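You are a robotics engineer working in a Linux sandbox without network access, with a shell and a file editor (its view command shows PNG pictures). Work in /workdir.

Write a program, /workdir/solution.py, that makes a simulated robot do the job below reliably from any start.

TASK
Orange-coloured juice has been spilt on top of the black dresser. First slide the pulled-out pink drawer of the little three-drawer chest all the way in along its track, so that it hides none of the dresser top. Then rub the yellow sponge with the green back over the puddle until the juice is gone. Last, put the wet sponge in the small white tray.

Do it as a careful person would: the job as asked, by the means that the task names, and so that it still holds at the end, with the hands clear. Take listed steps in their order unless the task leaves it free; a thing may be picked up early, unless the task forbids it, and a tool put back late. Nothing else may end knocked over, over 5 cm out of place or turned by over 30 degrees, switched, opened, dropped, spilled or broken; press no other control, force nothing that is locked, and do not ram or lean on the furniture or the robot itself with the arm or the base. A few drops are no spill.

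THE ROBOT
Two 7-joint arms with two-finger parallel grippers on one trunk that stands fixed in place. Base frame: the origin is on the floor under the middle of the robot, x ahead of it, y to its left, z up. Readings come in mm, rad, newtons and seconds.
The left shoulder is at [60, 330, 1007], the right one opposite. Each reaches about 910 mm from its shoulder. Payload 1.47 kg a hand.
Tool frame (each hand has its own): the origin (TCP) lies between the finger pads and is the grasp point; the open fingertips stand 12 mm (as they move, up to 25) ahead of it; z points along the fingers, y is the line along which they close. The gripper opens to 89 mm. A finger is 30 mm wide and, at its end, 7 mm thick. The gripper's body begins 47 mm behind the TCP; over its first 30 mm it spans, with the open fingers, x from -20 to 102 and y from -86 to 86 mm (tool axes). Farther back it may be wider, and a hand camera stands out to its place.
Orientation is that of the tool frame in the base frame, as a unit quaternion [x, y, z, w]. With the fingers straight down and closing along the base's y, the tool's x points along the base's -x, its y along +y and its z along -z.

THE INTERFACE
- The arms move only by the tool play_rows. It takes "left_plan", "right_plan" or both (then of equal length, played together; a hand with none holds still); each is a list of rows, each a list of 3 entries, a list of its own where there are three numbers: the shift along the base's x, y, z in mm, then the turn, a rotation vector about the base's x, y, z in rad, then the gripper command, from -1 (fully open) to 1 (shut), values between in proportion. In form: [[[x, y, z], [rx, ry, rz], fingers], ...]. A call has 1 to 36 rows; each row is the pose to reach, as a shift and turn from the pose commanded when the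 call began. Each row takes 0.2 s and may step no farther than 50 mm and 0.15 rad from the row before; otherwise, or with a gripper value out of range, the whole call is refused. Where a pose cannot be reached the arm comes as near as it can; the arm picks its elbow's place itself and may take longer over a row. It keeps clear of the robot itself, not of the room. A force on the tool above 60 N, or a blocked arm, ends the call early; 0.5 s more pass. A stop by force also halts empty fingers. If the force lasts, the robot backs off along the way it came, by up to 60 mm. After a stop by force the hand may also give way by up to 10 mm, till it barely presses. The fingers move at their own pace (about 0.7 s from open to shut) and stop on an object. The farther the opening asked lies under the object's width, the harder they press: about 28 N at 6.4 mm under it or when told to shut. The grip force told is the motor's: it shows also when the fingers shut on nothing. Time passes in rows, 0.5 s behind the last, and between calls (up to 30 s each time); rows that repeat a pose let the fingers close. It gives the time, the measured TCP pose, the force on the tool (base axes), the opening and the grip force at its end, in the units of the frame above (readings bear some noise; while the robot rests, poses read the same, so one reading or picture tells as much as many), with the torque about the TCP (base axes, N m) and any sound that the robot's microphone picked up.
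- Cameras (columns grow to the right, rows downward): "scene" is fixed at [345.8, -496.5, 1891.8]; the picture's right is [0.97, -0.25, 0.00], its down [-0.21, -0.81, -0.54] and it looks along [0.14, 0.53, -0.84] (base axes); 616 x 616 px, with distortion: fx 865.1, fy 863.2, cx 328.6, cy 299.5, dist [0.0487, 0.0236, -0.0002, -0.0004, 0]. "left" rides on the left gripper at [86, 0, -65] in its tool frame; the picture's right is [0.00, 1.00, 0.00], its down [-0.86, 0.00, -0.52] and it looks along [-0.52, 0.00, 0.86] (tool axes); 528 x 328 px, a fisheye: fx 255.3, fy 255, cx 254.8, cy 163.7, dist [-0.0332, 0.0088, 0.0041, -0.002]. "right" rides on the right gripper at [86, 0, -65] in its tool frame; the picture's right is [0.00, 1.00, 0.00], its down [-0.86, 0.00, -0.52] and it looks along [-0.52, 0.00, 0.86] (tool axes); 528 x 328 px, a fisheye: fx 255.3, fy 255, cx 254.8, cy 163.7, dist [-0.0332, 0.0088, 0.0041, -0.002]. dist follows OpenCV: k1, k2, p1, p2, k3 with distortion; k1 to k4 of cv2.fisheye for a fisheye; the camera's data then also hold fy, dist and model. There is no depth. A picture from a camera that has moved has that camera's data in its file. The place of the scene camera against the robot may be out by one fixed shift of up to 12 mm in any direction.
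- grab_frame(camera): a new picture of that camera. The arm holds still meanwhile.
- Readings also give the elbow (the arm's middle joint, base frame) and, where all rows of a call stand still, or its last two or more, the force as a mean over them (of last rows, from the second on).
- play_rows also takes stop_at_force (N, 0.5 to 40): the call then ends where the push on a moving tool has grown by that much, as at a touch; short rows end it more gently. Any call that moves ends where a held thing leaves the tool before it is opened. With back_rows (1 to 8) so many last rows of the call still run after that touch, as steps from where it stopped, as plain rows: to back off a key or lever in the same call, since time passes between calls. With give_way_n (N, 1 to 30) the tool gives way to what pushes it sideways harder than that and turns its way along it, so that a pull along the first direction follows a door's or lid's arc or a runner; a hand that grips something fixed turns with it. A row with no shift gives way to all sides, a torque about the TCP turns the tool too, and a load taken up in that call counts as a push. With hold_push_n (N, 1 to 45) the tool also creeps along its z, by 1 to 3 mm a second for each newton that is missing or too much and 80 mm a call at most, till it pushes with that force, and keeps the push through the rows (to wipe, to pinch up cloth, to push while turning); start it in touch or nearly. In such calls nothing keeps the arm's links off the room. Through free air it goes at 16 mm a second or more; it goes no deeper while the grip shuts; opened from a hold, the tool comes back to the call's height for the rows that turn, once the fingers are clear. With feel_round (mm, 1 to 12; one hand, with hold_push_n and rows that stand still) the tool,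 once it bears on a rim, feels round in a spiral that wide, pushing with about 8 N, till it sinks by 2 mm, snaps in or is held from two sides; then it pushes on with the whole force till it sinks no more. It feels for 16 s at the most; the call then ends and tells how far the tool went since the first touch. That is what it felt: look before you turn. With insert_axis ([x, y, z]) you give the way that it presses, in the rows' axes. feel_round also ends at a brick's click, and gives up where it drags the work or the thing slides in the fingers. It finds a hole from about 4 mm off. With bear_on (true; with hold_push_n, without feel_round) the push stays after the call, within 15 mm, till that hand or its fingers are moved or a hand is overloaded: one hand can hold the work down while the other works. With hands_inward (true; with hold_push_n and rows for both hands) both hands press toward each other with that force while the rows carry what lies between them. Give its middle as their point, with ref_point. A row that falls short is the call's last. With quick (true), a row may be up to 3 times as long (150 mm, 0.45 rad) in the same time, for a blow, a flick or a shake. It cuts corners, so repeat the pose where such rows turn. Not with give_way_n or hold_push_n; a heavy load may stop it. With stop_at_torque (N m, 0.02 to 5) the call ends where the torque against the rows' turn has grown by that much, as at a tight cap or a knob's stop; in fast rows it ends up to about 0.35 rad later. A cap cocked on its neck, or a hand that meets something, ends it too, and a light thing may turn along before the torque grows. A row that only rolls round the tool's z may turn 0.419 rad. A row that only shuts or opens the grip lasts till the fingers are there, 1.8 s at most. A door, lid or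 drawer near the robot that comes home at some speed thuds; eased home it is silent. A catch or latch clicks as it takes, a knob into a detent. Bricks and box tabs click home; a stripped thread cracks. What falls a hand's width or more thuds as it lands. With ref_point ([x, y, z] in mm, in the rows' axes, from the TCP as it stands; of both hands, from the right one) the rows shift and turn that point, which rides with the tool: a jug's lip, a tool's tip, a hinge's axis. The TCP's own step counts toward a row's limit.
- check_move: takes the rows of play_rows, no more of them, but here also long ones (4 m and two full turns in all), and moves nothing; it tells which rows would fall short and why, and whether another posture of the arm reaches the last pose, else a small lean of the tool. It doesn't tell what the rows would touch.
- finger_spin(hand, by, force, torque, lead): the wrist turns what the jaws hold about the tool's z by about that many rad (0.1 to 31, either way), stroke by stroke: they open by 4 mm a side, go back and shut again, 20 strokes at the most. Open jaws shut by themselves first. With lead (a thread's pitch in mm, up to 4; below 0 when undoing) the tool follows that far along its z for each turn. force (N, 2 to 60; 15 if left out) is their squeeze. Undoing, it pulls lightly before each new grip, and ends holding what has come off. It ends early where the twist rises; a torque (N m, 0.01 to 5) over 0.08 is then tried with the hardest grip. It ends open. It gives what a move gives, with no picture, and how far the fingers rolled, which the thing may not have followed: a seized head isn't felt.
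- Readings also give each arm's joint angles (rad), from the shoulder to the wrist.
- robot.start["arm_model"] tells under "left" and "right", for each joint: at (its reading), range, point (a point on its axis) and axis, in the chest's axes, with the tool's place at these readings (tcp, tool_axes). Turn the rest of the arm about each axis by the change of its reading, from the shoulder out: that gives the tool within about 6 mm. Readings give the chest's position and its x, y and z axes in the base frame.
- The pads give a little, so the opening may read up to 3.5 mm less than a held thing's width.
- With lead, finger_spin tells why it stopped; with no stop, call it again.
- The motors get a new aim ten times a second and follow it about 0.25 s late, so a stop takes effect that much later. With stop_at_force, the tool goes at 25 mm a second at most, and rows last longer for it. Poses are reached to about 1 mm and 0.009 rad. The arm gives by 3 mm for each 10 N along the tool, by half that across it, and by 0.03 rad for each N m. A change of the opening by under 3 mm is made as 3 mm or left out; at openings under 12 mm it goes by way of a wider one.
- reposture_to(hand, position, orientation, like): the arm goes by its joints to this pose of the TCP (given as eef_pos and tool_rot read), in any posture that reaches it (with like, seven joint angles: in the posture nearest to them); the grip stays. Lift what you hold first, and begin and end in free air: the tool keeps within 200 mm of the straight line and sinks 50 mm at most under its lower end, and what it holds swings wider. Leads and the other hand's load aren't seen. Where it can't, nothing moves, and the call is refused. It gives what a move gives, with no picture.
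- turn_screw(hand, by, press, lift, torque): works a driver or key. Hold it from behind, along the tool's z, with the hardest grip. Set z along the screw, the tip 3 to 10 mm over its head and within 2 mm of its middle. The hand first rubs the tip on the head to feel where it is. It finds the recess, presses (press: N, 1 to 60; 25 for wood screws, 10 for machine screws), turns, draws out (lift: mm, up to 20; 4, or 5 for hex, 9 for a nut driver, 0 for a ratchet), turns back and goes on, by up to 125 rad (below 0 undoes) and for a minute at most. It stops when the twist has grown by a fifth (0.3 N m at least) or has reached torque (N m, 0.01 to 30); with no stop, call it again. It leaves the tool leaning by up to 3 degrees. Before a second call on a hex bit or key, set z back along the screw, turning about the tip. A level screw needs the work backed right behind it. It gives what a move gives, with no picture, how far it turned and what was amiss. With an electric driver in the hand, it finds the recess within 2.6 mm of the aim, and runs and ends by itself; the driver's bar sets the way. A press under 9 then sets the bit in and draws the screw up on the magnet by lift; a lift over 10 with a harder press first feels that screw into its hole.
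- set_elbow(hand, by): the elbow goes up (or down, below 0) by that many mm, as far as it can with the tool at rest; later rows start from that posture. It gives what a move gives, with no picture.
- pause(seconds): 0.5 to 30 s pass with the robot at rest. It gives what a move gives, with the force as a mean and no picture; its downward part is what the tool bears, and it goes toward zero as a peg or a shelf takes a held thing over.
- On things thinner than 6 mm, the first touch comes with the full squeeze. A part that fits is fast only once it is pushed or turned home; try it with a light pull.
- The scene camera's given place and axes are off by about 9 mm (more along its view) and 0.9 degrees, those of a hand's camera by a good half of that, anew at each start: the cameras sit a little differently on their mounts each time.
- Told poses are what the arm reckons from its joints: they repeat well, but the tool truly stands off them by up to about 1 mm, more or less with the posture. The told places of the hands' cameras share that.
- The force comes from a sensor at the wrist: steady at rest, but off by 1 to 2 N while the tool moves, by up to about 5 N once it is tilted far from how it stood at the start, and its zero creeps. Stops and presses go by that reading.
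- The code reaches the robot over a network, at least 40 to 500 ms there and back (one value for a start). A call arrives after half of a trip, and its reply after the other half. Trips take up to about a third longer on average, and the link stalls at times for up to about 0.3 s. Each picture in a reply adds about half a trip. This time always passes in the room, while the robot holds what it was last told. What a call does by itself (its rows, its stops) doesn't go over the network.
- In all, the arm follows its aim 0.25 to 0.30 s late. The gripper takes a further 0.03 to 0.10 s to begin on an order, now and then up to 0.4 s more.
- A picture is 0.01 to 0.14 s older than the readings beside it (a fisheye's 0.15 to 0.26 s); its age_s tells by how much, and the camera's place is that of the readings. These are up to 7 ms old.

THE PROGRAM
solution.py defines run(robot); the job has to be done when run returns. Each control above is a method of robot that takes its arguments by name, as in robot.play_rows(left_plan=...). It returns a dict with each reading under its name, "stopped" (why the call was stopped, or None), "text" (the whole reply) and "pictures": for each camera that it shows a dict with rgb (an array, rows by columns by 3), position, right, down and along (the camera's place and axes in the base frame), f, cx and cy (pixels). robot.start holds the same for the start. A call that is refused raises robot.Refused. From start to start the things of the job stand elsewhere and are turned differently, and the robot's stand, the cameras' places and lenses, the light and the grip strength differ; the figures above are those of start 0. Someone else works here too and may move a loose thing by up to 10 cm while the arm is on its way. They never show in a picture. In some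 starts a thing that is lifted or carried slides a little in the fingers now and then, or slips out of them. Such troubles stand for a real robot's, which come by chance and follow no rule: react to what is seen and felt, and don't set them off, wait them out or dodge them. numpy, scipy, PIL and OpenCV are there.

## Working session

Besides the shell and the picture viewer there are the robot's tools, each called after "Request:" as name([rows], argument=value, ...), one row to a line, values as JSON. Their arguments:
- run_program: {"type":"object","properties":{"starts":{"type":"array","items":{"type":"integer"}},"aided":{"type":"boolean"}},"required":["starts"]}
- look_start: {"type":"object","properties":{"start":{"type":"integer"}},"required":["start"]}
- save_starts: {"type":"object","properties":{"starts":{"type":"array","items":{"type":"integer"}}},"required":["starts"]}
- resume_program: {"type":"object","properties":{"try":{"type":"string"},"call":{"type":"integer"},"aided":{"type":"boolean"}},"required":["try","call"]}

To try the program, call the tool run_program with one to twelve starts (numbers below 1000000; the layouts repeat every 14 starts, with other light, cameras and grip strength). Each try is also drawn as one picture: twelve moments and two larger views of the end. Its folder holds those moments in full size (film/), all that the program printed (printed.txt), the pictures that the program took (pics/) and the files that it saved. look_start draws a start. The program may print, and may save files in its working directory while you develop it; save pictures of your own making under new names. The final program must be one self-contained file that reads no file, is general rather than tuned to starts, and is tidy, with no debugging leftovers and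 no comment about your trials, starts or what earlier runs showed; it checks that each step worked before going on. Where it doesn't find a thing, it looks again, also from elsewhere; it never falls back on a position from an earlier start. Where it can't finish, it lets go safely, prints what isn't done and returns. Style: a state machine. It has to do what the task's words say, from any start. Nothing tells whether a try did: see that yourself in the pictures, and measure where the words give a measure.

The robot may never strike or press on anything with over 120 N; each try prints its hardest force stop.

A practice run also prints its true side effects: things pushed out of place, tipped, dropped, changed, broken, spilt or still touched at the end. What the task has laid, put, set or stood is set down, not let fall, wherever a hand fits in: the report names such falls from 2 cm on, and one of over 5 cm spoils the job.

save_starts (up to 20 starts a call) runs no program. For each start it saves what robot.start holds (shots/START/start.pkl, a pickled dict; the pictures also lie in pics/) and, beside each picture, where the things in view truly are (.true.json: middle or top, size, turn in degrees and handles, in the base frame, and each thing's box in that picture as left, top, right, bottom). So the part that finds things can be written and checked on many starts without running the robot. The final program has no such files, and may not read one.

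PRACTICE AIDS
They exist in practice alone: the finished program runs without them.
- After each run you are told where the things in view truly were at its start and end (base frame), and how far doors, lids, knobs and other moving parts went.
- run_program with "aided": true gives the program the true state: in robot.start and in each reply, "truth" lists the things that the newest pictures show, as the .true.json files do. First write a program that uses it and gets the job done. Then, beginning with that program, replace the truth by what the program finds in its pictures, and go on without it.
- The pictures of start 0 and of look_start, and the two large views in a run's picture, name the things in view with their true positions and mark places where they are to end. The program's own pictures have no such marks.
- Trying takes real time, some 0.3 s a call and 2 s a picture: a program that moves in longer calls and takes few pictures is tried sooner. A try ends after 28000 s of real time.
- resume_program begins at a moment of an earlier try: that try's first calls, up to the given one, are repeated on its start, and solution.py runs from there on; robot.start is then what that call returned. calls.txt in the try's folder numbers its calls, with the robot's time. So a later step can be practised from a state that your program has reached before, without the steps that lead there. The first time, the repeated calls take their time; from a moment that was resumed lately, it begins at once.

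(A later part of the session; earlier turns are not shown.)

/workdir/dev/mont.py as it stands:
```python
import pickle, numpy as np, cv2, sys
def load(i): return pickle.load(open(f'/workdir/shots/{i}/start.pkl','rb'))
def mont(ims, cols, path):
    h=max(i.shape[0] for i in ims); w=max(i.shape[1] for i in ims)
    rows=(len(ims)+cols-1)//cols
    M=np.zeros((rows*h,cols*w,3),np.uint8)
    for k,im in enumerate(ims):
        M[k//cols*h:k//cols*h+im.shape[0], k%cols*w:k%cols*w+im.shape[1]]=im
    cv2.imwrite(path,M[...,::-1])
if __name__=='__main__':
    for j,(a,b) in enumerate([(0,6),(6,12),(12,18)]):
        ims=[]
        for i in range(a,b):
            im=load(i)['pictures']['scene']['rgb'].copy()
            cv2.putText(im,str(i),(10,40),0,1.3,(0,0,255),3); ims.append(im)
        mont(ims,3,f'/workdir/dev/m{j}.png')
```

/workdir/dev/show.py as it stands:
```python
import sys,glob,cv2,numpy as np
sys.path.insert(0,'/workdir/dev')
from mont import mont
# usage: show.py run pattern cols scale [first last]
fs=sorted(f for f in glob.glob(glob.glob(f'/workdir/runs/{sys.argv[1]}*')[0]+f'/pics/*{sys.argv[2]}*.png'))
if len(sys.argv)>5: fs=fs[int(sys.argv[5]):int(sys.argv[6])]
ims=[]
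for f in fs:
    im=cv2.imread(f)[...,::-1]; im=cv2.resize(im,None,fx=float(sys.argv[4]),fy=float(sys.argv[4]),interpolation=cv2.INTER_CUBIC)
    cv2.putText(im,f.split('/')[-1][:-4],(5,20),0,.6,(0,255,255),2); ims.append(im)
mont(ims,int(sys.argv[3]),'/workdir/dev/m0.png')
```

Request:
run_program(starts=[15], aided=true)

```text
start 15: the program ran to its end; ended at 38 s after 27 calls; force stops 0; side effects: none; picture: runs/004_start15/film.png
truly, at the start (base frame, mm): pink mini drawer middle [667.0, -144.0, 902.0], slid to 106.0 (shut 0.0, open 120.0); sponge middle [738.0, 102.0, 891.0]; drip tray middle [648.0, 273.0, 887.0], turned -179.0 degrees; hair clip jaw middle [617.0, -149.0, 895.0], turned to -0.0 degrees (shut 0.0, open 24.0); hair clip middle [629.0, -147.0, 895.0], turned -76.0 degrees; lashes box middle [538.0, 397.0, 905.0], turned -65.0 degrees; bangle middle [702.0, -140.0, 895.0], turned -84.0 degrees; hair clip jaw middle [759.0, -129.0, 1168.0], turned to -0.0 degrees (shut 0.0, open 24.0); hair clip middle [770.0, -126.0, 1168.0], turned -72.0 degrees; green mini drawer middle [772.0, -132.0, 1048.0], slid to 0.0 (shut 0.0, open 120.0); hairpin tin middle [787.0, -126.0, 1125.0], turned -87.0 degrees; receipt pad middle [788.0, -130.0, 1101.0], turned -76.0 degrees; hairpin tin lid middle [787.0, -126.0, 1154.0], turned to -0.0 degrees (shut 0.0, open 110.0); blue mini drawer middle [772.0, -132.0, 975.0], slid to 0.0 (shut 0.0, open 120.0); cold cream jar lid middle [610.0, 470.0, 928.0], turned -78.0 degrees; gold choker middle [518.0, 499.0, 880.0], turned -83.0 degrees
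truly, at the end (base frame, mm): 
truly, parts that move: pink mini drawer slides from 0 (shut) to 120 (open) mm: 106 at the start, 0 to 106 on the way, 0 at the end; hair clip jaw turns from 0 (shut) to 24 (open) degrees: -0 at the start, -0 to -0 on the way, -0 at the end; hair clip jaw turns from 0 (shut) to 24 (open) degrees: -0 at the start, -0 to -0 on the way, -0 at the end; green mini drawer slides from 0 (shut) to 120 (open) mm: 0 at the start, 0 to 0 on the way, 0 at the end; hairpin tin lid turns from 0 (shut) to 110 (open) degrees: -0 at the start, -0 to -0 on the way, -0 at the end; blue mini drawer slides from 0 (shut) to 120 (open) mm: 0 at the start, 0 to 0 on the way, 0 at the end; hair clip jaw turns from 0 (shut) to 24 (open) degrees: -0 at the start, -0 to -0 on the way, -0 at the end; hair clip jaw turns from 0 (shut) to 24 (open) degrees: -0 at the start, -0 to -0 on the way, -0 at the end
e_s: 10.1
left_eef_pos: [363.2, 145.9, 1092.9]
left_tool_rot: [0.001, 1.0, 0.0, 0.0]
left_ft_force: [-0.1, 0.4, 0.3]
left_wrist_torque: [-0.06, -0.01, 0.0]
left_gripper_width: 88.8
left_grasp_force: 0.0
left_joint angles: [1.164, -0.478, -0.468, 2.077, -0.209, 1.499, -2.386]
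left_elbow: [45.0, 42
{'name': 'pink mini drawer', 'centre': [784.0, -130.0, 902.0], 'handles': [[696.0, -140.0, 934.0]], 'moves': 'slides', 'axis': [-0.99, -0.11, 0.0], 'now': -0.0, 'shut_open': [0.0, 120.0]}
right t 12.6 aim [ 576.9 -154.4  919.3] at [ 576.9 -154.3  919. ] rot err 0.004 F [-0.2 -0.1 -0.2] w 0.0 gf 22.6 stop None []
right t 15.6 aim [ 330. -420. 1120.] at [ 329.9 -419.6 1120.2] rot err 0.009 F [-0.4  0.   0.1] w 0.0 gf 22.4 stop None []
  sponge [738.0, 102.0, 891.0] yaw 106 top 907.0 [[779.0, 67.0, 878.0], [755.0, 153.0, 878.0], [697.0, 137.0, 878.0], [721.0, 51.0, 904.0]]
left t 18.2 aim [ 664.5   94.8 1063.7] at [ 664.5   94.8 1063.8] rot err 0.003 F [0.4 0.3 0.4] w 44.0 gf 0.1 stop None []
left t 20.7 aim [744.  103.7 943.7] at [743.5 103.3 945.1] rot err 0.003 F [0.1 0.3 0. ] w 44.0 gf 0.1 stop None []
no sponge in view
left t 23.0 aim [744.  103.7 940.7] at [743.4 103.4 941.3] rot err 0.003 F [0.1 0.2 0.2] w 44.0 gf 0.1 stop None []
left t 24.2 aim [744.  103.7 937.7] at [744.  103.3 938.3] rot err 0.004 F [ 0.  -0.1  0.1] w 44.0 gf 0.1 stop None []
left t 25.5 aim [744.  103.7 934.7] at [743.9 103.4 935.3] rot err 0.004 F [-0.2  0.1  0.2] w 44.0 gf 0.1 stop None []
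left t 26.8 aim [744.  103.7 931.7] at [743.9 103.5 932.6] rot err 0.004 F [0.1 0.3 1. ] w 44.0 gf 0.1 stop None []
left t 28.1 aim [744.  103.7 928.7] at [744.2 103.1 930.4] rot err 0.001 F [-0.1  0.2  3.1] w 44.0 gf 0.5 stop None []
left t 29.3 aim [744.  103.7 925.7] at [744.3 102.8 929.1] rot err 0.001 F [-0.2  0.3  4.2] w 44.0 gf 0.5 stop None []
left t 30.6 aim [744.  103.7 922.7] at [744.6 102.9 927.4] rot err 0.003 F [-0.3  0.5  5.6] w 44.0 gf 0.8 stop None []
left t 31.9 aim [744.  103.7 919.7] at [744.6 103.4 926.3] rot err 0.008 F [-0.2  0.3  6.9] w 44.4 gf 0.5 stop None []
no sponge in view
left t 34.2 aim [674.4  95.9 919.7] at [678.2  96.8 926.9] rot err 0.014 F [4.7 0.4 7. ] w 44.0 gf 0.3 stop None []
no sponge in view
left t 36.5 aim [674.4  95.9 919.7] at [675.3  96.4 925.5] rot err 0.010 F [0.3 0.9 8. ] w 44.4 gf 0.9 stop None []
no sponge in view
left t 37.8 aim [674.4  95.9 979.7] at [673.9  95.5 979.8] rot err 0.006 F [ 0.  -0.2  0. ] w 44.0 gf 0.0 stop None []
no sponge in view
```

```bash
cd /workdir; cat runs/004*/printed.txt | cut -c1-260;  python3 dev/show.py 004 t 3 1.1 2 20
```

```text
right t 1.7 aim [ 479.6 -165.  1084. ] at [ 479.8 -165.1 1083.8] rot err 0.004 F [-0.1  0.1  0.1] w 0.0 gf 23.0 stop None []
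right t 3.5 aim [ 539.2 -158.4  919. ] at [ 539.2 -158.4  918.7] rot err 0.003 F [-0.1  0.   0.1] w 0.0 gf 22.6 stop None []
right t 10.1 aim [ 694.3 -141.2  919. ] at [ 676.3 -143.4  919.3] rot err 0.003 F [0.  0.3 0.1] w 0.0 gf 23.2 stop stopped in row 4 (right hand): the force on the tool changed by as much as was asked; the commanded pose now lies on the row's line, as far along
rel -8.124538439863494 time_s: 10.1
left_eef_pos: [363.2, 145.9, 1092.9]
left_tool_rot: [0.001, 1.0, 0.0, 0.0]
left_ft_force: [-0.1, 0.4, 0.3]
left_wrist_torque: [-0.06, -0.01, 0.0]
left_gripper_width: 88.8
left_grasp_force: 0.0
left_joint angles: [1.164, -0.478, -0.468, 2.077, -0.209, 1.499, -2.386]
left_elbow: [45.0, 42
{'name': 'pink mini drawer', 'centre': [784.0, -130.0, 902.0], 'handles': [[696.0, -140.0, 934.0]], 'moves': 'slides', 'axis': [-0.99, -0.11, 0.0], 'now': -0.0, 'shut_open': [0.0, 120.0]}
right t 12.6 aim [ 576.9 -154.4  919.3] at [ 576.9 -154.3  919. ] rot err 0.004 F [-0.2 -0.1 -0.2] w 0.0 gf 22.6 stop None []
right t 15.6 aim [ 330. -420. 1120.] at [ 329.9 -419.6 1120.2] rot err 0.009 F [-0.4  0.   0.1] w 0.0 gf 22.4 stop None []
  sponge [738.0, 102.0, 891.0] yaw 106 top 907.0 [[779.0, 67.0, 878.0], [755.0, 153.0, 878.0], [697.0, 137.0, 878.0], [721.0, 51.0, 904.0]]
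left t 18.2 aim [ 664.5   94.8 1063.7] at [ 664.5   94.8 1063.8] rot err 0.003 F [0.4 0.3 0.4] w 44.0 gf 0.1 stop None []
left t 20.7 aim [744.  103.7 943.7] at [743.5 103.3 945.1] rot err 0.003 F [0.1 0.3 0. ] w 44.0 gf 0.1 stop None []
no sponge in view
left t 23.0 aim [744.  103.7 940.7] at [743.4 103.4 941.3] rot err 0.003 F [0.1 0.2 0.2] w 44.0 gf 0.1 stop None []
left t 24.2 aim [744.  103.7 937.7] at [744.  103.3 938.3] rot err 0.004 F [ 0.  -0.1  0.1] w 44.0 gf 0.1 stop None []
left t 25.5 aim [744.  103.7 934.7] at [743.9 103.4 935.3] rot err 0.004 F [-0.2  0.1  0.2] w 44.0 gf 0.1 stop None []
left t 26.8 aim [744.  103.7 931.7] at [743.9 103.5 932.6] rot err 0.004 F [0.1 0.3 1. ] w 44.0 gf 0.1 stop None []
left t 28.1 aim [744.  103.7 928.7] at [744.2 103.1 930.4] rot err 0.001 F [-0.1  0.2  3.1] w 44.0 gf 0.5 stop None []
left t 29.3 aim [744.  103.7 925.7] at [744.3 102.8 929.1] rot err 0.001 F [-0.2  0.3  4.2] w 44.0 gf 0.5 stop None []
left t 30.6 aim [744.  103.7 922.7] at [744.6 102.9 927.4] rot err 0.003 F [-0.3  0.5  5.6] w 44.0 gf 0.8 stop None []
left t 31.9 aim [744.  103.7 919.7] at [744.6 103.4 926.3] rot err 0.008 F [-0.2  0.3  6.9] w 44.4 gf 0.5 stop None []
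no sponge in view
left t 34.2 aim [674.4  95.9 919.7] at [678.2  96.8 926.9] rot err 0.014 F [4.7 0.4 7. ] w 44.0 gf 0.3 stop None []
no sponge in view
left t 36.5 aim [674.4  95.9 919.7] at [675.3  96.4 925.5] rot err 0.010 F [0.3 0.9 8. ] w 44.4 gf 0.9 stop None []
no sponge in view
left t 37.8 aim [674.4  95.9 979.7] at [673.9  95.5 979.8] rot err 0.006 F [ 0.  -0.2  0. ] w 44.0 gf 0.0 stop None []
no sponge in view
```

View /workdir/dev/m0.png

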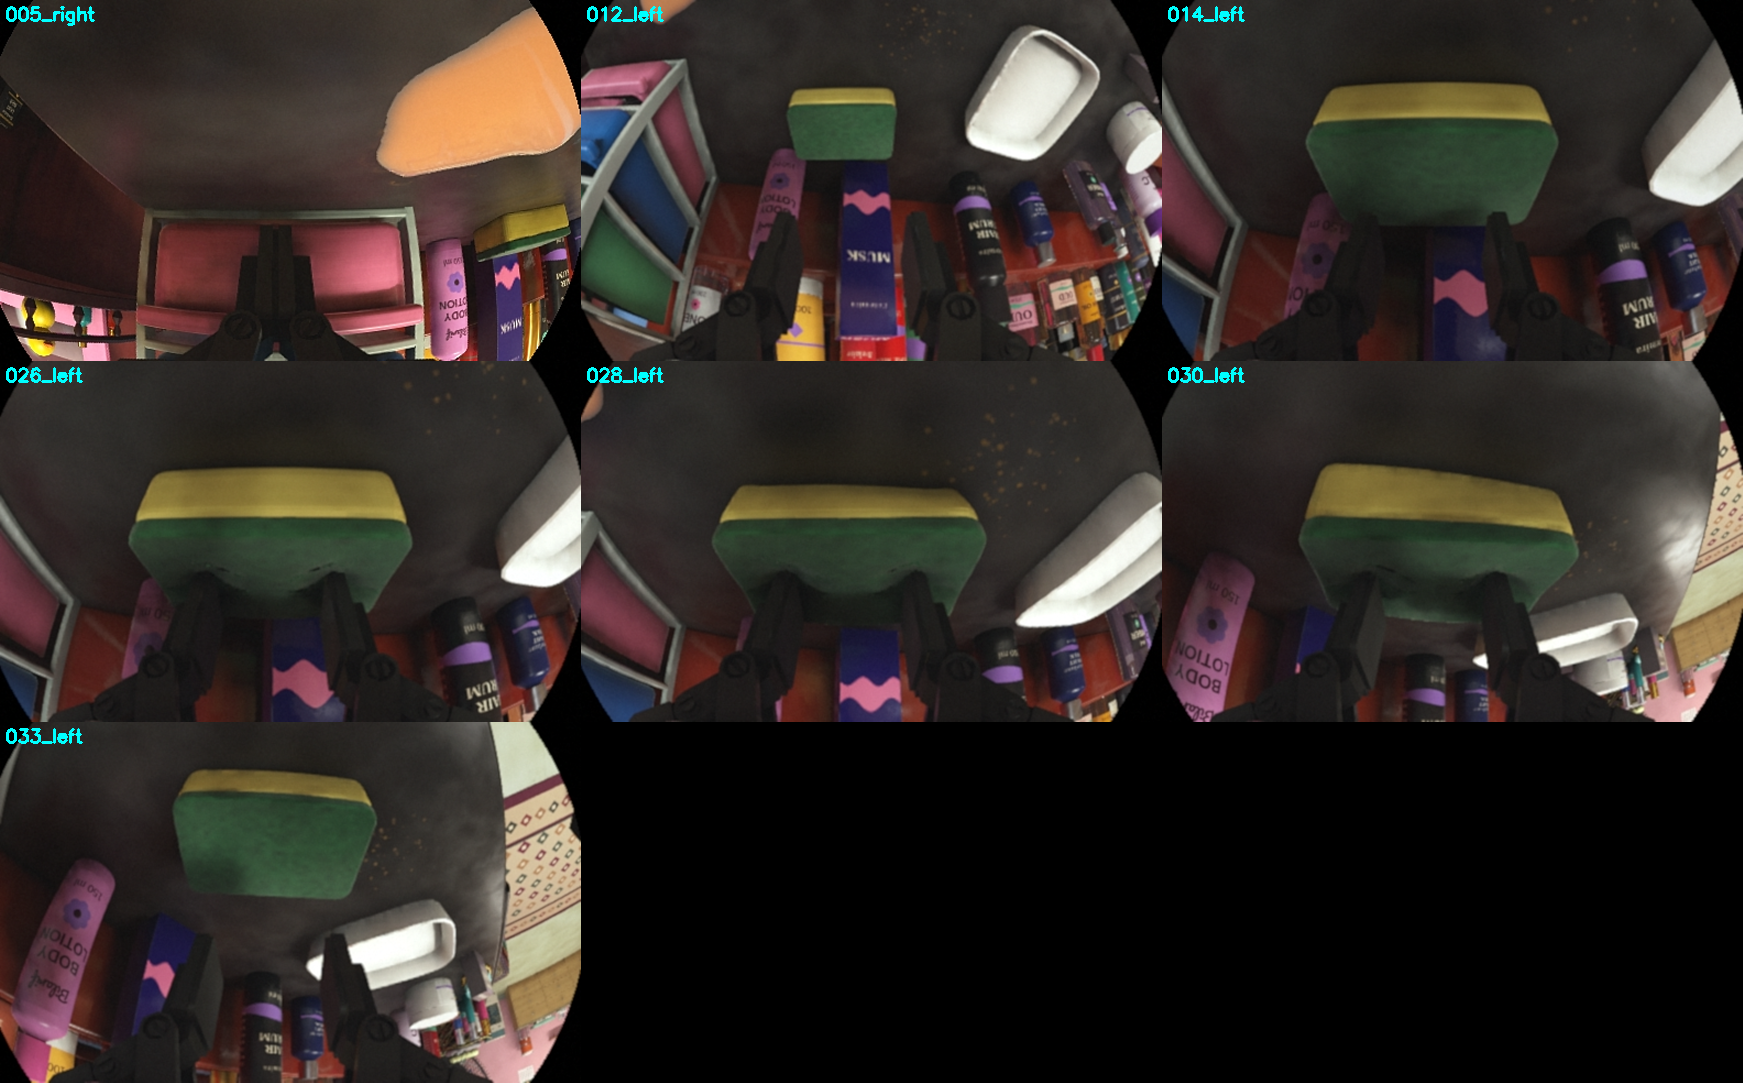

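```bash
cd /workdir; cat > dev/lib.py <<'E'
import numpy as np, cv2, pickle
from scipy.spatial.transform import Rotation as Rot
np.set_printoptions(precision=1,suppress=True,linewidth=200)
UP=np.array([0,0,1.])
def pose(yaw,tilt=0):
    return Rot.from_euler('ZY',[yaw,-tilt],degrees=True).as_matrix()@np.diag([1.,-1,-1])
def dirv(a): return np.array([np.cos(np.radians(a)),np.sin(np.radians(a)),0])
class Hand:
    def __init__(s,robot,name):
        s.robot=robot; s.name=name; s.grip=-1; s.take(robot.start,True)
        m=robot.start['arm_model'][name]
        s.yaw=180.*np.sign(m['at'][6]*m['axis'][6][2]); s.tilt=0.
    def take(s,r,sync):
        s.r=r; s.pos=np.array(r[s.name+'_eef_pos']); s.R=Rot.from_quat(r[s.name+'_tool_rot']).as_matrix()
        s.F=np.array(r[s.name+'_ft_force']); s.w=r[s.name+'_gripper_width']
        if sync: s.cp=s.pos.copy(); s.cR=s.R.copy()
    def go(s,p=None,yaw=None,tilt=None,w=None,step=40,hold=0,say=False,via=(),**kw):
        p=s.cp if p is None else np.array(p,float); yaw=s.yaw if yaw is None else yaw; tilt=s.tilt if tilt is None else tilt
        if w is not None: s.grip=float(np.clip(1-w/44.4,-1,1))
        if abs(yaw-s.yaw)>150:
            s.go((p+s.cp)/2,(yaw+s.yaw)/2,(tilt+s.tilt)/2,step=step)
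            return s.go(p,yaw,tilt,step=step)
        rows=[]; a=np.r_[s.cp,s.yaw,s.tilt]
        for b in [np.r_[v,yaw,tilt] for v in list(via)+[p]]:
            n=max(1,int(np.ceil(max(np.linalg.norm((b-a)[:3])/step,np.linalg.norm((b-a)[3:])/7.5))))
            for k in range(1,n+1):
                q=a+(b-a)*k/n
                rows.append([(q[:3]-s.cp).tolist(),Rot.from_matrix(pose(*q[3:])@s.cR.T).as_rotvec().tolist(),s.grip])
            a=b
        rows+=[rows[-1]]*hold
        r=s.robot.play_rows(**{s.name+'_plan':rows},**kw); R=pose(yaw,tilt)
        s.cp=p; s.cR=R; s.yaw=yaw; s.tilt=tilt; s.take(r,r['stopped'] is not None)
        print(s.name[0],r['time_s'],'aim',p,'at',s.pos,'re %.3f'%np.linalg.norm(Rot.from_matrix(R@s.R.T).as_rotvec()),'F',s.F,'w',s.w,r[s.name+'_grasp_force'],'q',np.array(r[s.name+'_joint angles']),r['stopped'] or '',r.get('sound',''))
        if say: print([l for l in r['text'].split('\n') if not l.startswith(('left_','right_','chest'))], list(r))
        return r
def thing(r,name):
    for t in r['truth']['things'] if isinstance(r['truth'],dict) else r['truth']:
        if t['name']==name: return t
def sponge_truth(r):
    t=thing(r,'sponge')
    if t is None: print('no sponge in view'); return None,None
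    c=np.array(t['corners'])[:,:2]; e=max([c[1]-c[0],c[2]-c[1]],key=np.linalg.norm)
    yaw=(np.degrees(np.arctan2(e[1],e[0]))+115)%180-115
    print('  sponge',t['centre'],'yaw %.0f'%yaw,'top',t['top_z'],t['corners'])
    return np.array(t['centre']),yaw
E
cat dev/lib.py > solution.py; cat >> solution.py <<'E'
def run(robot):
    s=robot.start; L=Hand(robot,'left'); R=Hand(robot,'right'); G=lambda c: robot.grab_frame(camera=c)
    d=thing(robot.start,'pink mini drawer'); ax=-np.array(d['axis']); ax/=np.linalg.norm(ax); lat=np.cross(UP,ax)
    h=np.array(d['handles'][0]); yaw=np.degrees(np.arctan2(ax[1],ax[0])); z0=h[2]-59; shut=h+ax*d['now']
    P=lambda a,l,z: np.r_[(shut+ax*a+lat*l)[:2],z0+z]
    R.go([340,-300,1130],yaw+172,0); G('right')
    R.go(h-ax*40+UP*150,yaw+172,10); G('right')
    R.go(h-ax*50-UP*15,yaw+172,-35,w=0)
    R.go(P(-35,0,44),stop_at_force=3,hold=3,say=True)
    for k in range(8):
        R.go(R.cp+ax*3,hold=3)
    G('right'); G('scene')
    R.go(P(-140,0,60)); R.go(P(-110,0,200),tilt=0,w=89); G('right')
    R.go([330,-420,1120])
    L.go([400,130,1130],-30,20); G('left')
    L.go(P(-70,230,200),-30,25); G('left')
    L.go(P(-100,100,150),-45,25); r=G('left')
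    c,sy=sponge_truth(s)
    T=np.r_[c[:2],z0+36]-dirv(sy)*5
    L.go(T+UP*100,sy,25); G('left')
    L.go(T+UP*25); G('left')
    L.go(T,stop_at_force=3); G('left')
    for w in (60,52,44,36): L.go(w=w,hold=3); 
    G('left')
    L.go(T+UP*40,hold=3); G('left')
    L.go(P(-85,150,70),-45); G('left')
    L.go(P(-85,150,38),hold=3)
    for k in range(6):
        L.go(L.cp-UP*2,hold=3)
        if L.F[2]>5: break
    G('left'); G('scene')
    z=L.cp[2]-z0
    L.go(P(-85,30,z),step=12); G('left')
    L.go(P(-85,150,z),step=12); G('left')
    L.go(P(-100,100,150)); G('left')
E
```

```text
(no output)
```

Request:
run_program(starts=[8], aided=true)

```text
start 8: the program ran to its end; ended at 81 s after 55 calls; force stops 0; side effects: bench sponge is still touched; picture: runs/005_start8/film.png
truly, at the start (base frame, mm): pink mini drawer middle [567.0, -229.0, 894.0], slid to 110.0 (shut 0.0, open 120.0); sponge middle [573.0, -18.0, 883.0]; drip tray middle [570.0, 175.0, 879.0], turned -7.0 degrees; lashes box middle [501.0, 323.0, 897.0], turned -72.0 degrees; hair oil bottle middle [580.0, -852.0, 1030.0], turned -160.0 degrees; hair serum bottle cap middle [747.0, 177.0, 1039.0], turned -92.0 degrees; cold cream jar lid middle [580.0, 388.0, 920.0], turned -85.0 degrees; body lotion bottle cap middle [744.0, -48.0, 1016.0], turned -87.0 degrees; musk box middle [753.0, 43.0, 964.0], turned -91.0 degrees; hair serum bottle middle [747.0, 177.0, 954.0], turned -92.0 degrees; hair clip jaw middle [517.0, -229.0, 887.0], turned to -0.0 degrees (shut 0.0, open 24.0); greeting cards box middle [566.0, -942.0, 1032.0], turned 173.0 degrees; cold cream jar middle [580.0, 388.0, 895.0], turned -85.0 degrees; hair clip middle [529.0, -228.0, 887.0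], turned -82.0 degrees; gold choker middle [492.0, 426.0, 872.0], turned -90.0 degrees; perfume bottle cap middle [685.0, 359.0, 983.0], turned -87.0 degrees
truly, at the end (base frame, mm): pink mini drawer middle [686.0, -228.0, 894.0], slid to -0.0 (shut 0.0, open 120.0); sponge middle [493.0, -133.0, 989.0]; drip tray middle [570.0, 175.0, 879.0], turned -7.0 degrees; hair clip jaw middle [636.0, -227.0, 960.0], turned to -0.0 degrees (shut 0.0, open 24.0); hair clip middle [648.0, -229.0, 960.0], turned -96.0 degrees; hair clip jaw middle [637.0, -228.0, 887.0], turned to -0.0 degrees (shut 0.0, open 24.0); green mini drawer middle [686.0, -228.0, 1040.0], slid to 0.0 (shut 0.0, open 120.0); blue mini drawer middle [686.0, -228.0, 967.0], slid to 0.0 (shut 0.0, open 120.0); mini drawer chest middle [704.0, -228.0, 980.0], turned -90.0 degrees; receipt pad middle [702.0, -228.0, 1093.0], turned -83.0 degrees; hairpin tin middle [701.0, -224.0, 1117.0], turned -94.0 degrees; hair clip jaw middle [672.0, -224.0, 1160.0], turned to -0.0 degrees (shut 0.0, open 24.0); hair clip middle [684.0, -223.0, 1160.0], turned -78.0 degrees; hairpin tin lid middle [701.0, -224.0, 1146.0], turned to -0.0 degrees (shut 0.0, open 110.0); body lotion bottle cap middle [744.0, -48.0, 1016.0], turned -87.0 degrees; body lotion bottle middle [744.0, -48.0, 942.0], turned -87.0 degrees
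truly, parts that move: pink mini drawer slides from 0 (shut) to 120 (open) mm: 110 at the start, -0 to 110 on the way, -0 at the end; hair clip jaw turns from 0 (shut) to 24 (open) degrees: -0 at the start, -0 to -0 on the way, -0 at the end; hair clip jaw turns from 0 (shut) to 24 (open) degrees: -0 at the start, -0 to -0 on the way, -0 at the end; hair clip jaw turns from 0 (shut) to 24 (open) degrees: -0 at the start, -0 to -0 on the way, -0 at the end; green mini drawer slides from 0 (shut) to 120 (open) mm: 0 at the start, 0 to 0 on the way, 0 at the end; hairpin tin lid turns from 0 (shut) to 110 (open) degrees: -0 at the start, -0 to -0 on the way, -0 at the end; blue mini drawer slides from 0 (shut) to 120 (open) mm: 0 at the start, 0 to 0 on the way, 0 at the end; hair clip jaw turns from 0 (shut) to 24 (open) degrees: -0 at the start, -0 to -0 on the way, -0 at the end
.4 -0.2] w 88.7 0.2 q [ 0.3 -0.6  0.1  2.2  0.1  1.1 -0.1]  
l 48.1 aim [ 516.7    1.4 1067. ] at [ 516.2    1.3 1066. ] re 0.009 F [ 0.6 -0.3 -0.7] w 88.7 0.0 q [ 0.3 -0.   0.3  1.9 -0.   0.8  0.1]  
l 50.0 aim [ 488.  -128.9 1017. ] at [ 487.9 -129.2 1016.7] re 0.003 F [ 0.4 -0.1 -0.5] w 88.7 0.1 q [ 0.4  0.2  0.4  1.8 -0.2  0.7  0.1]  
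  sponge [573.0, -18.0, 883.0] yaw -51 top 899.0 [[625.0, -34.0, 870.0], [568.0, 36.0, 896.0], [522.0, -2.0, 870.0], [579.0, -71.0, 870.0]]
l 51.9 aim [ 569.8  -14.1 1003. ] at [ 570.1  -14.2 1003.2] re 0.002 F [ 0.9 -0.3 -0.4] w 88.7 0.0 q [ 0.2  0.2  0.4  1.9  0.1  0.7 -0.4]  
l 53.3 aim [569.8 -14.1 928. ] at [569.3 -14.6 928.5] re 0.001 F [ 0.2 -0.5 -0.3] w 88.7 0.1 q [ 0.2  0.3  0.4  2.   0.1  0.5 -0.4]  
l 55.3 aim [569.8 -14.1 903. ] at [569.9 -14.7 902.6] re 0.001 F [ 0.3 -0.3 -0.4] w 88.7 0.1 q [ 0.2  0.3  0.4  2.   0.1  0.4 -0.4]  
l 57.5 aim [569.8 -14.1 903. ] at [570.  -14.5 903.7] re 0.001 F [0.4 0.1 0.9] w 60.9 1.9 q [ 0.2  0.3  0.4  2.   0.1  0.4 -0.4]  
l 59.2 aim [569.8 -14.1 903. ] at [570.  -14.5 904.4] re 0.003 F [ 0.2 -0.1  2.6] w 53.0 5.6 q [ 0.2  0.3  0.4  2.   0.1  0.4 -0.4]  
l 61.0 aim [569.8 -14.1 903. ] at [570.3 -14.5 905.6] re 0.004 F [-0.1  0.4  3. ] w 46.2 6.5 q [ 0.2  0.3  0.4  2.   0.1  0.4 -0.4]  
l 63.2 aim [569.8 -14.1 903. ] at [569.7 -14.7 906.2] re 0.008 F [0.1 0.3 4.8] w 39.1 8.9 q [ 0.2  0.3  0.4  2.   0.   0.4 -0.4]  
l 65.0 aim [569.8 -14.1 943. ] at [569.6 -14.4 943. ] re 0.003 F [ 0.7 -0.2 -0.9] w 38.1 6.3 q [ 0.2  0.3  0.4  2.   0.1  0.5 -0.4]  
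l 67.4 aim [502.5 -78.8 937. ] at [503.4 -78.6 937.2] re 0.005 F [ 0.4 -0.2 -1. ] w 38.1 6.8 q [ 0.4  0.2  0.3  2.  -0.1  0.5  0. ]  
l 69.2 aim [502.5 -78.8 905. ] at [503.9 -78.9 908. ] re 0.006 F [-0.3 -0.1  3.7] w 38.8 8.4 q [ 0.4  0.3  0.3  2.1 -0.1  0.4  0.1]  
l 70.7 aim [502.5 -78.8 903. ] at [504.1 -79.2 906.8] re 0.007 F [-0.5  0.3  4.4] w 39.1 8.1 q [ 0.4  0.3  0.3  2.1 -0.1  0.4  0.1]  
l 72.2 aim [502.5 -78.8 901. ] at [504.  -78.6 906. ] re 0.008 F [-0.3 -0.1  5.3] w 39.1 8.4 q [ 0.4  0.3  0.3  2.1 -0.1  0.4  0.1]  
l 75.7 aim [ 503.7 -198.8  901. ] at [ 506.7 -196.6  905.6] re 0.006 F [0.3 2.9 5.3] w 39.1 8.5 q [ 0.7  0.5  0.2  1.7 -0.3  0.5  0.3]  
l 78.9 aim [502.5 -78.8 901. ] at [504.  -81.5 905.4] re 0.013 F [ 0.5 -3.7  4.6] w 39.1 8.2 q [ 0.4  0.3  0.3  2.1 -0.1  0.4  0.1]  
l 80.7 aim [ 488.  -128.9 1017. ] at [ 489.  -128.2 1017.2] re 0.004 F [ 0.4 -0.5 -1.5] w 38.1 6.3 q [ 0.5  0.2  0.4  1.8 -0.1  0.7  0.1]
```

```bash
cd /workdir; head -22 runs/005*/printed.txt | cut -c1-360;  python3 dev/show.py 005 t 4 0.9 2 20
```

```text
r 3.1 aim [ 313.8 -560.5 1130.5] at [ 313.5 -560.1 1130.9] re 0.004 F [ 0.   0.3 -0.3] w 88.7 0.1 q [-0.2 -0.5 -0.4  2.  -0.2  1.6  1. ]  
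r 6.2 aim [ 322.5 -473.6 1130.3] at [ 321.4 -473.7 1130.9] re 0.005 F [-0.5  0.5  0.3] w 88.7 0.1 q [ 0.2 -0.7 -0.4  2.1 -0.3  1.7 -0.1]  
r 9.3 aim [ 331.2 -386.8 1130.2] at [ 331.  -387.1 1129.9] re 0.002 F [-0.2 -0.2  0.1] w 88.7 0.1 q [ 0.7 -0.8 -0.5  2.1 -0.4  1.8 -1.2]  
r 12.4 aim [ 340. -300. 1130.] at [ 339.6 -299.9 1130.2] re 0.003 F [0.4 0.3 0.4] w 88.7 0.0 q [ 1.2 -0.9 -0.6  2.1 -0.5  1.8 -2.3]  
r 14.2 aim [ 439.  -229.4 1076. ] at [ 439.5 -230.3 1076. ] re 0.005 F [-0.6  0.3 -0.4] w 88.7 0.1 q [ 1.6 -0.4 -1.1  1.9 -0.3  1.6 -2.5]  
r 16.3 aim [ 429.  -229.5  911. ] at [ 429.1 -229.1  911.5] re 0.004 F [ 0.7 -1.  -0.6] w 0.0 18.1 q [ 1.1 -0.6 -0.8  2.8 -1.4  0.7 -1.7]  
r 22.6 aim [ 554.  -228.3  911. ] at [ 553.7 -228.1  910.7] re 0.004 F [ 0.4 -0.9 -0.5] w 0.0 18.2 q [ 1.3 -0.1 -1.1  2.4 -1.1  0.3 -1.9]  
['time_s: 22.6', "right joints allow a turn about the tool's z of: [4.887, -1.222]"] ['stopped', 'text', 'time_s', 'left_eef_pos', 'left_tool_rot', 'left_ft_force', 'left_mean force', 'left_wrist_torque', 'left_gripper_width', 'left_grasp_force', 'left_joint angles', 'left_elbow', 'right_eef_pos', 'right_tool_rot', 'right_ft_force', 'right_mean force', 'righ
r 24.1 aim [ 557.  -228.2  911. ] at [ 557.  -227.8  910.8] re 0.002 F [ 0.2 -0.8 -1. ] w 0.0 18.0 q [ 1.3 -0.1 -1.1  2.4 -1.   0.3 -1.9]  
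r 25.6 aim [ 560.  -228.2  911. ] at [ 560.  -228.7  910.9] re 0.004 F [ 0.  -0.7 -0.4] w 0.0 17.8 q [ 1.3 -0.1 -1.1  2.4 -1.   0.2 -1.9]  
r 27.1 aim [ 563.  -228.2  911. ] at [ 562.8 -228.8  910.7] re 0.004 F [-0.1 -0.7 -0.7] w 0.0 18.2 q [ 1.3 -0.  -1.2  2.4 -1.   0.2 -1.9]  
r 28.6 aim [ 566.  -228.1  911. ] at [ 565.9 -228.6  910.7] re 0.002 F [-0.2 -0.9 -0.7] w 0.0 17.7 q [ 1.3 -0.  -1.2  2.4 -0.9  0.2 -2. ]  
r 30.1 aim [ 569.  -228.1  911. ] at [ 569.  -228.5  910.6] re 0.002 F [-0.3 -0.4 -0.9] w 0.0 18.2 q [ 1.3  0.  -1.2  2.4 -0.9  0.2 -2. ]  
r 31.7 aim [ 572.  -228.1  911. ] at [ 571.  -228.7  911. ] re 0.002 F [-2.2 -1.   0.4] w 0.0 17.6 q [ 1.3  0.  -1.2  2.4 -0.9  0.2 -2. ]  
r 33.2 aim [ 575. -228.  911.] at [ 574.  -228.8  911.3] re 0.004 F [-2.3 -0.8  0.5] w 0.0 17.4 q [ 1.3  0.  -1.2  2.4 -0.8  0.2 -2.1]  
r 34.7 aim [ 578. -228.  911.] at [ 577.8 -228.7  910.9] re 0.004 F [ 0.3 -1.1 -0.6] w 0.0 18.5 q [ 1.3  0.1 -1.1  2.4 -0.8  0.2 -2.1]  
r 36.9 aim [ 449.  -229.3  927. ] at [ 449.6 -230.4  927.3] re 0.003 F [ 0.5 -1.2 -0.7] w 0.0 18.0 q [ 1.1 -0.6 -0.8  2.7 -1.3  0.7 -1.7]  
r 38.6 aim [ 479. -229. 1067.] at [ 478.1 -228.9 1066.9] re 0.003 F [ 0.   0.2 -0.2] w 88.7 0.1 q [ 1.6 -0.5 -1.1  1.9 -0.4  1.5 -2.4]  
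r 41.0 aim [ 330. -420. 1120.] at [ 328.9 -420.6 1120.4] re 0.005 F [-0.4  0.2  0. ] w 88.7 0.1 q [ 1.  -1.  -0.7  2.1 -0.6  1.9 -2.6]  
l 46.0 aim [ 400.  130. 1130.] at [ 399.5  129.7 1130.4] re 0.005 F [ 0.4 -0.4 -0.2] w 88.7 0.2 q [ 0.3 -0.6  0.1  2.2  0.1  1.1 -0.1]  
l 48.1 aim [ 516.7    1.4 1067. ] at [ 516.2    1.3 1066. ] re 0.009 F [ 0.6 -0.3 -0.7] w 88.7 0.0 q [ 0.3 -0.   0.3  1.9 -0.   0.8  0.1]  
l 50.0 aim [ 488.  -128.9 1017. ] at [ 487.9 -129.2 1016.7] re 0.003 F [ 0.4 -0.1 -0.5] w 88.7 0.1 q [ 0.4  0.2  0.4  1.8 -0.2  0.7  0.1]  
```

View /workdir/dev/m0.png

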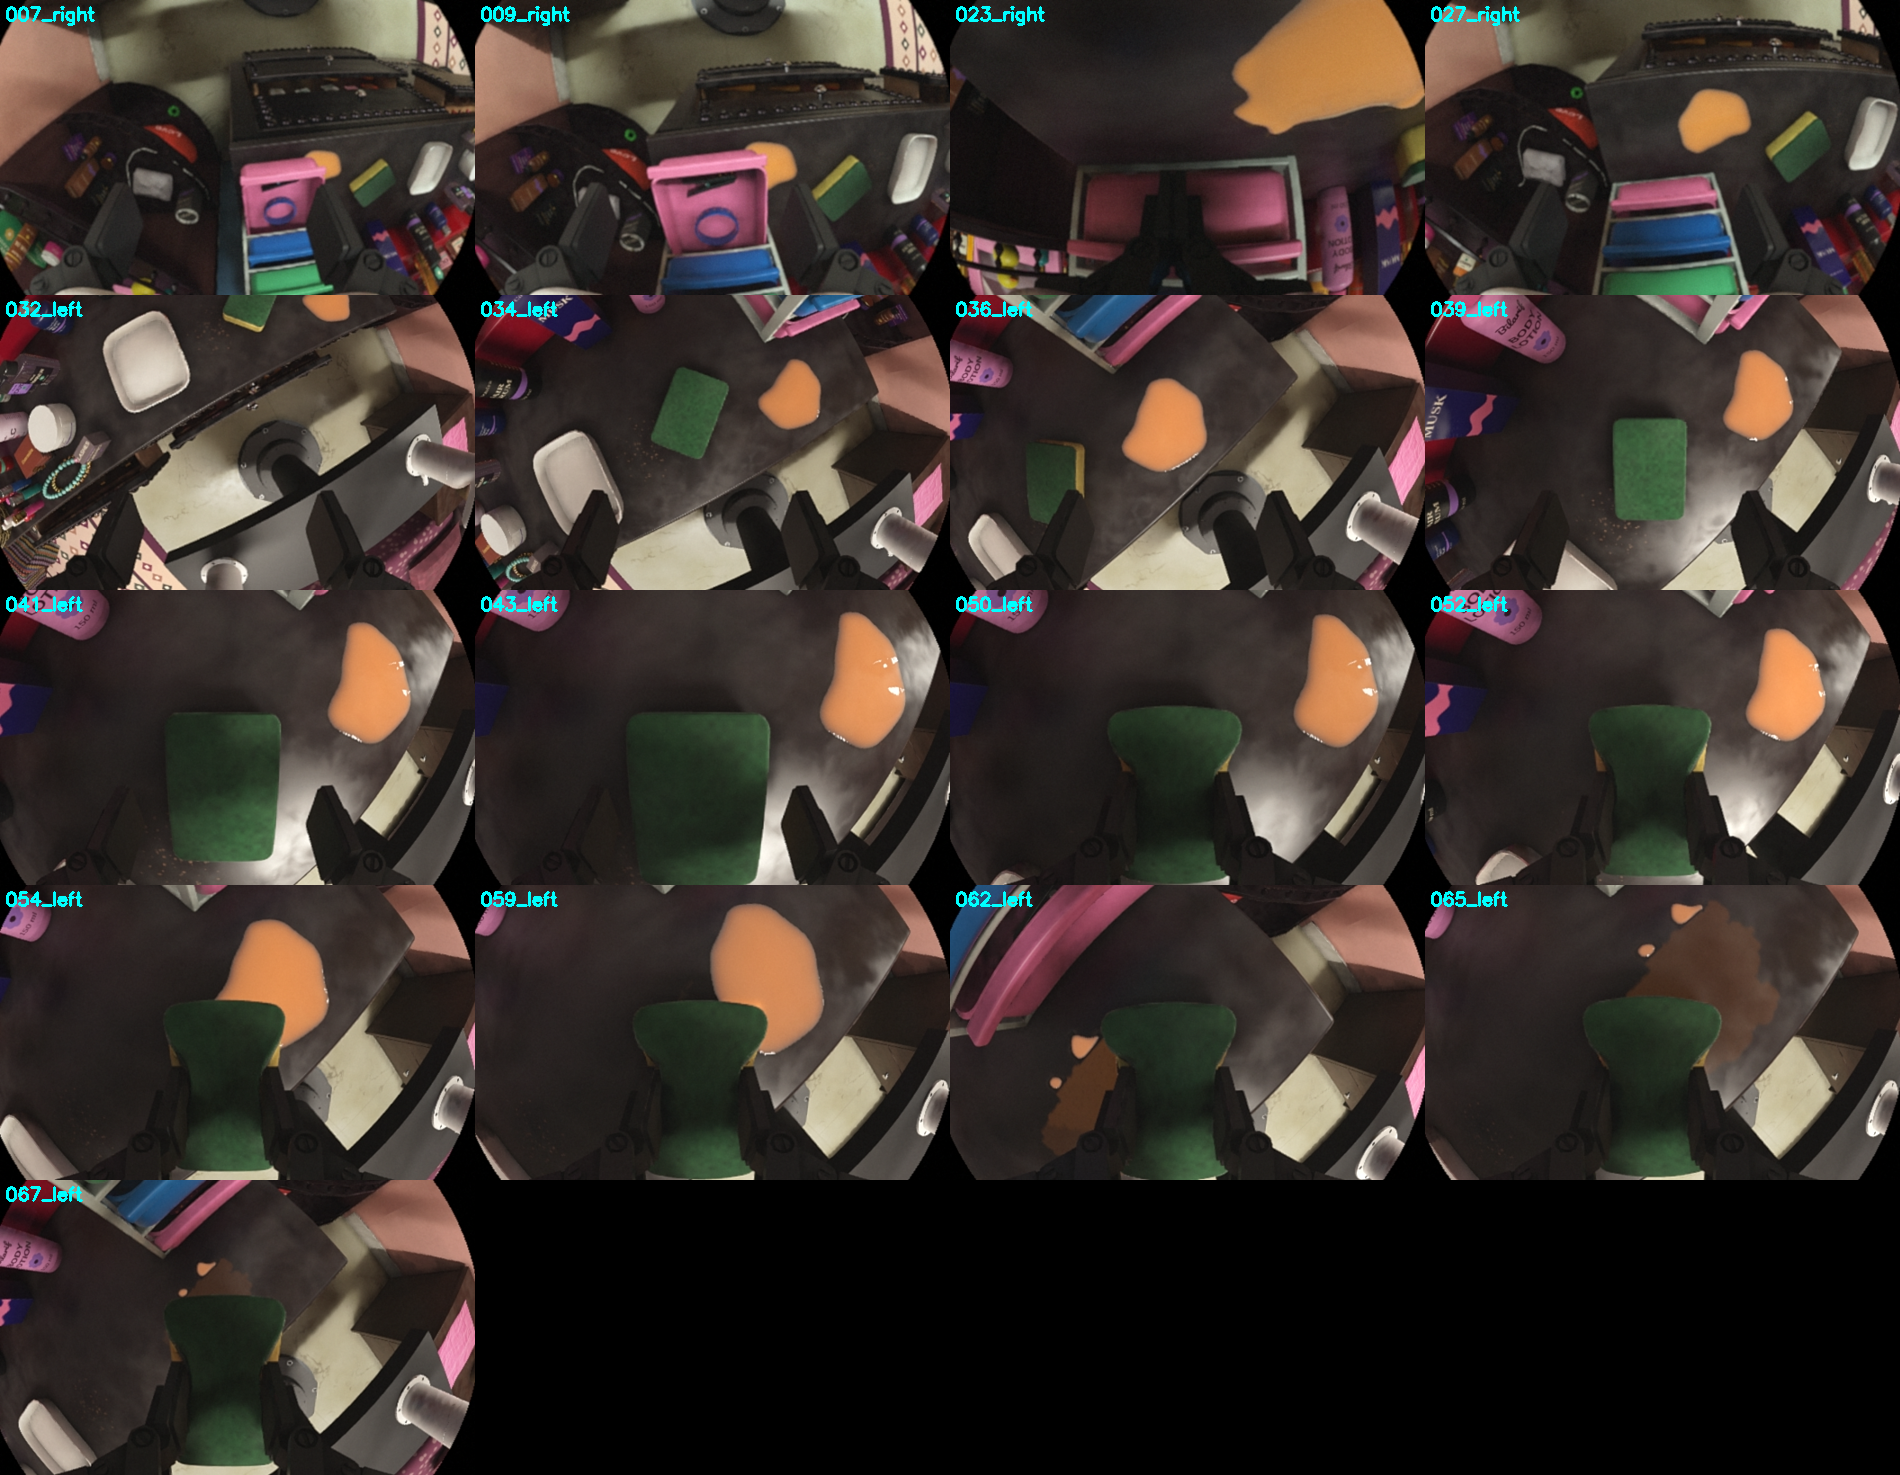

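```bash
cd /workdir; tail -3 runs/005*/calls.txt; python3 - <<'E'
s=open('dev/lib.py').read()
s=s.replace("""        m=robot.start['arm_model'][name]
        s.yaw=180.*np.sign(m['at'][6]*m['axis'][6][2]); s.tilt=0.
""","""        if robot.start['time_s']>0:
            s.yaw=np.degrees(np.arctan2(s.R[1,0],s.R[0,0])); s.tilt=np.degrees(np.arcsin(s.R[2,0])); print(list(robot.start)); return
        m=robot.start['arm_model'][name]
        s.yaw=180.*np.sign(m['at'][6]*m['axis'][6][2]); s.tilt=0.
""")
open('dev/lib.py','w').write(s)
E
cat dev/lib.py > solution.py; cat >> solution.py <<'E'
def run(robot):
    s=robot.start; L=Hand(robot,'left'); R=Hand(robot,'right'); G=lambda c: robot.grab_frame(camera=c)
    ax=np.array([1,.01,0]); lat=np.cross(UP,ax); shut=np.array([589,-228,0.]); z0=867
    P=lambda a,l,z: np.r_[(shut+ax*a+lat*l)[:2],z0+z]
    L.grip=1-36/44.4; L.yaw=-45; L.tilt=25
    L.go(P(-110,160,100)); G('left'); G('scene')
    for k in range(4):
        L.go(P(-80,130,35),step=25)
        L.go(P(-80,130,35),step=15,via=[P(-80,30,35)])
        L.go(P(-110,160,100),via=[P(-80,130,60)]); G('left')
    G('scene')
E
```

```text
53 79.0 s grab_frame
54 80.7 s play_rows
55 80.9 s grab_frame
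```

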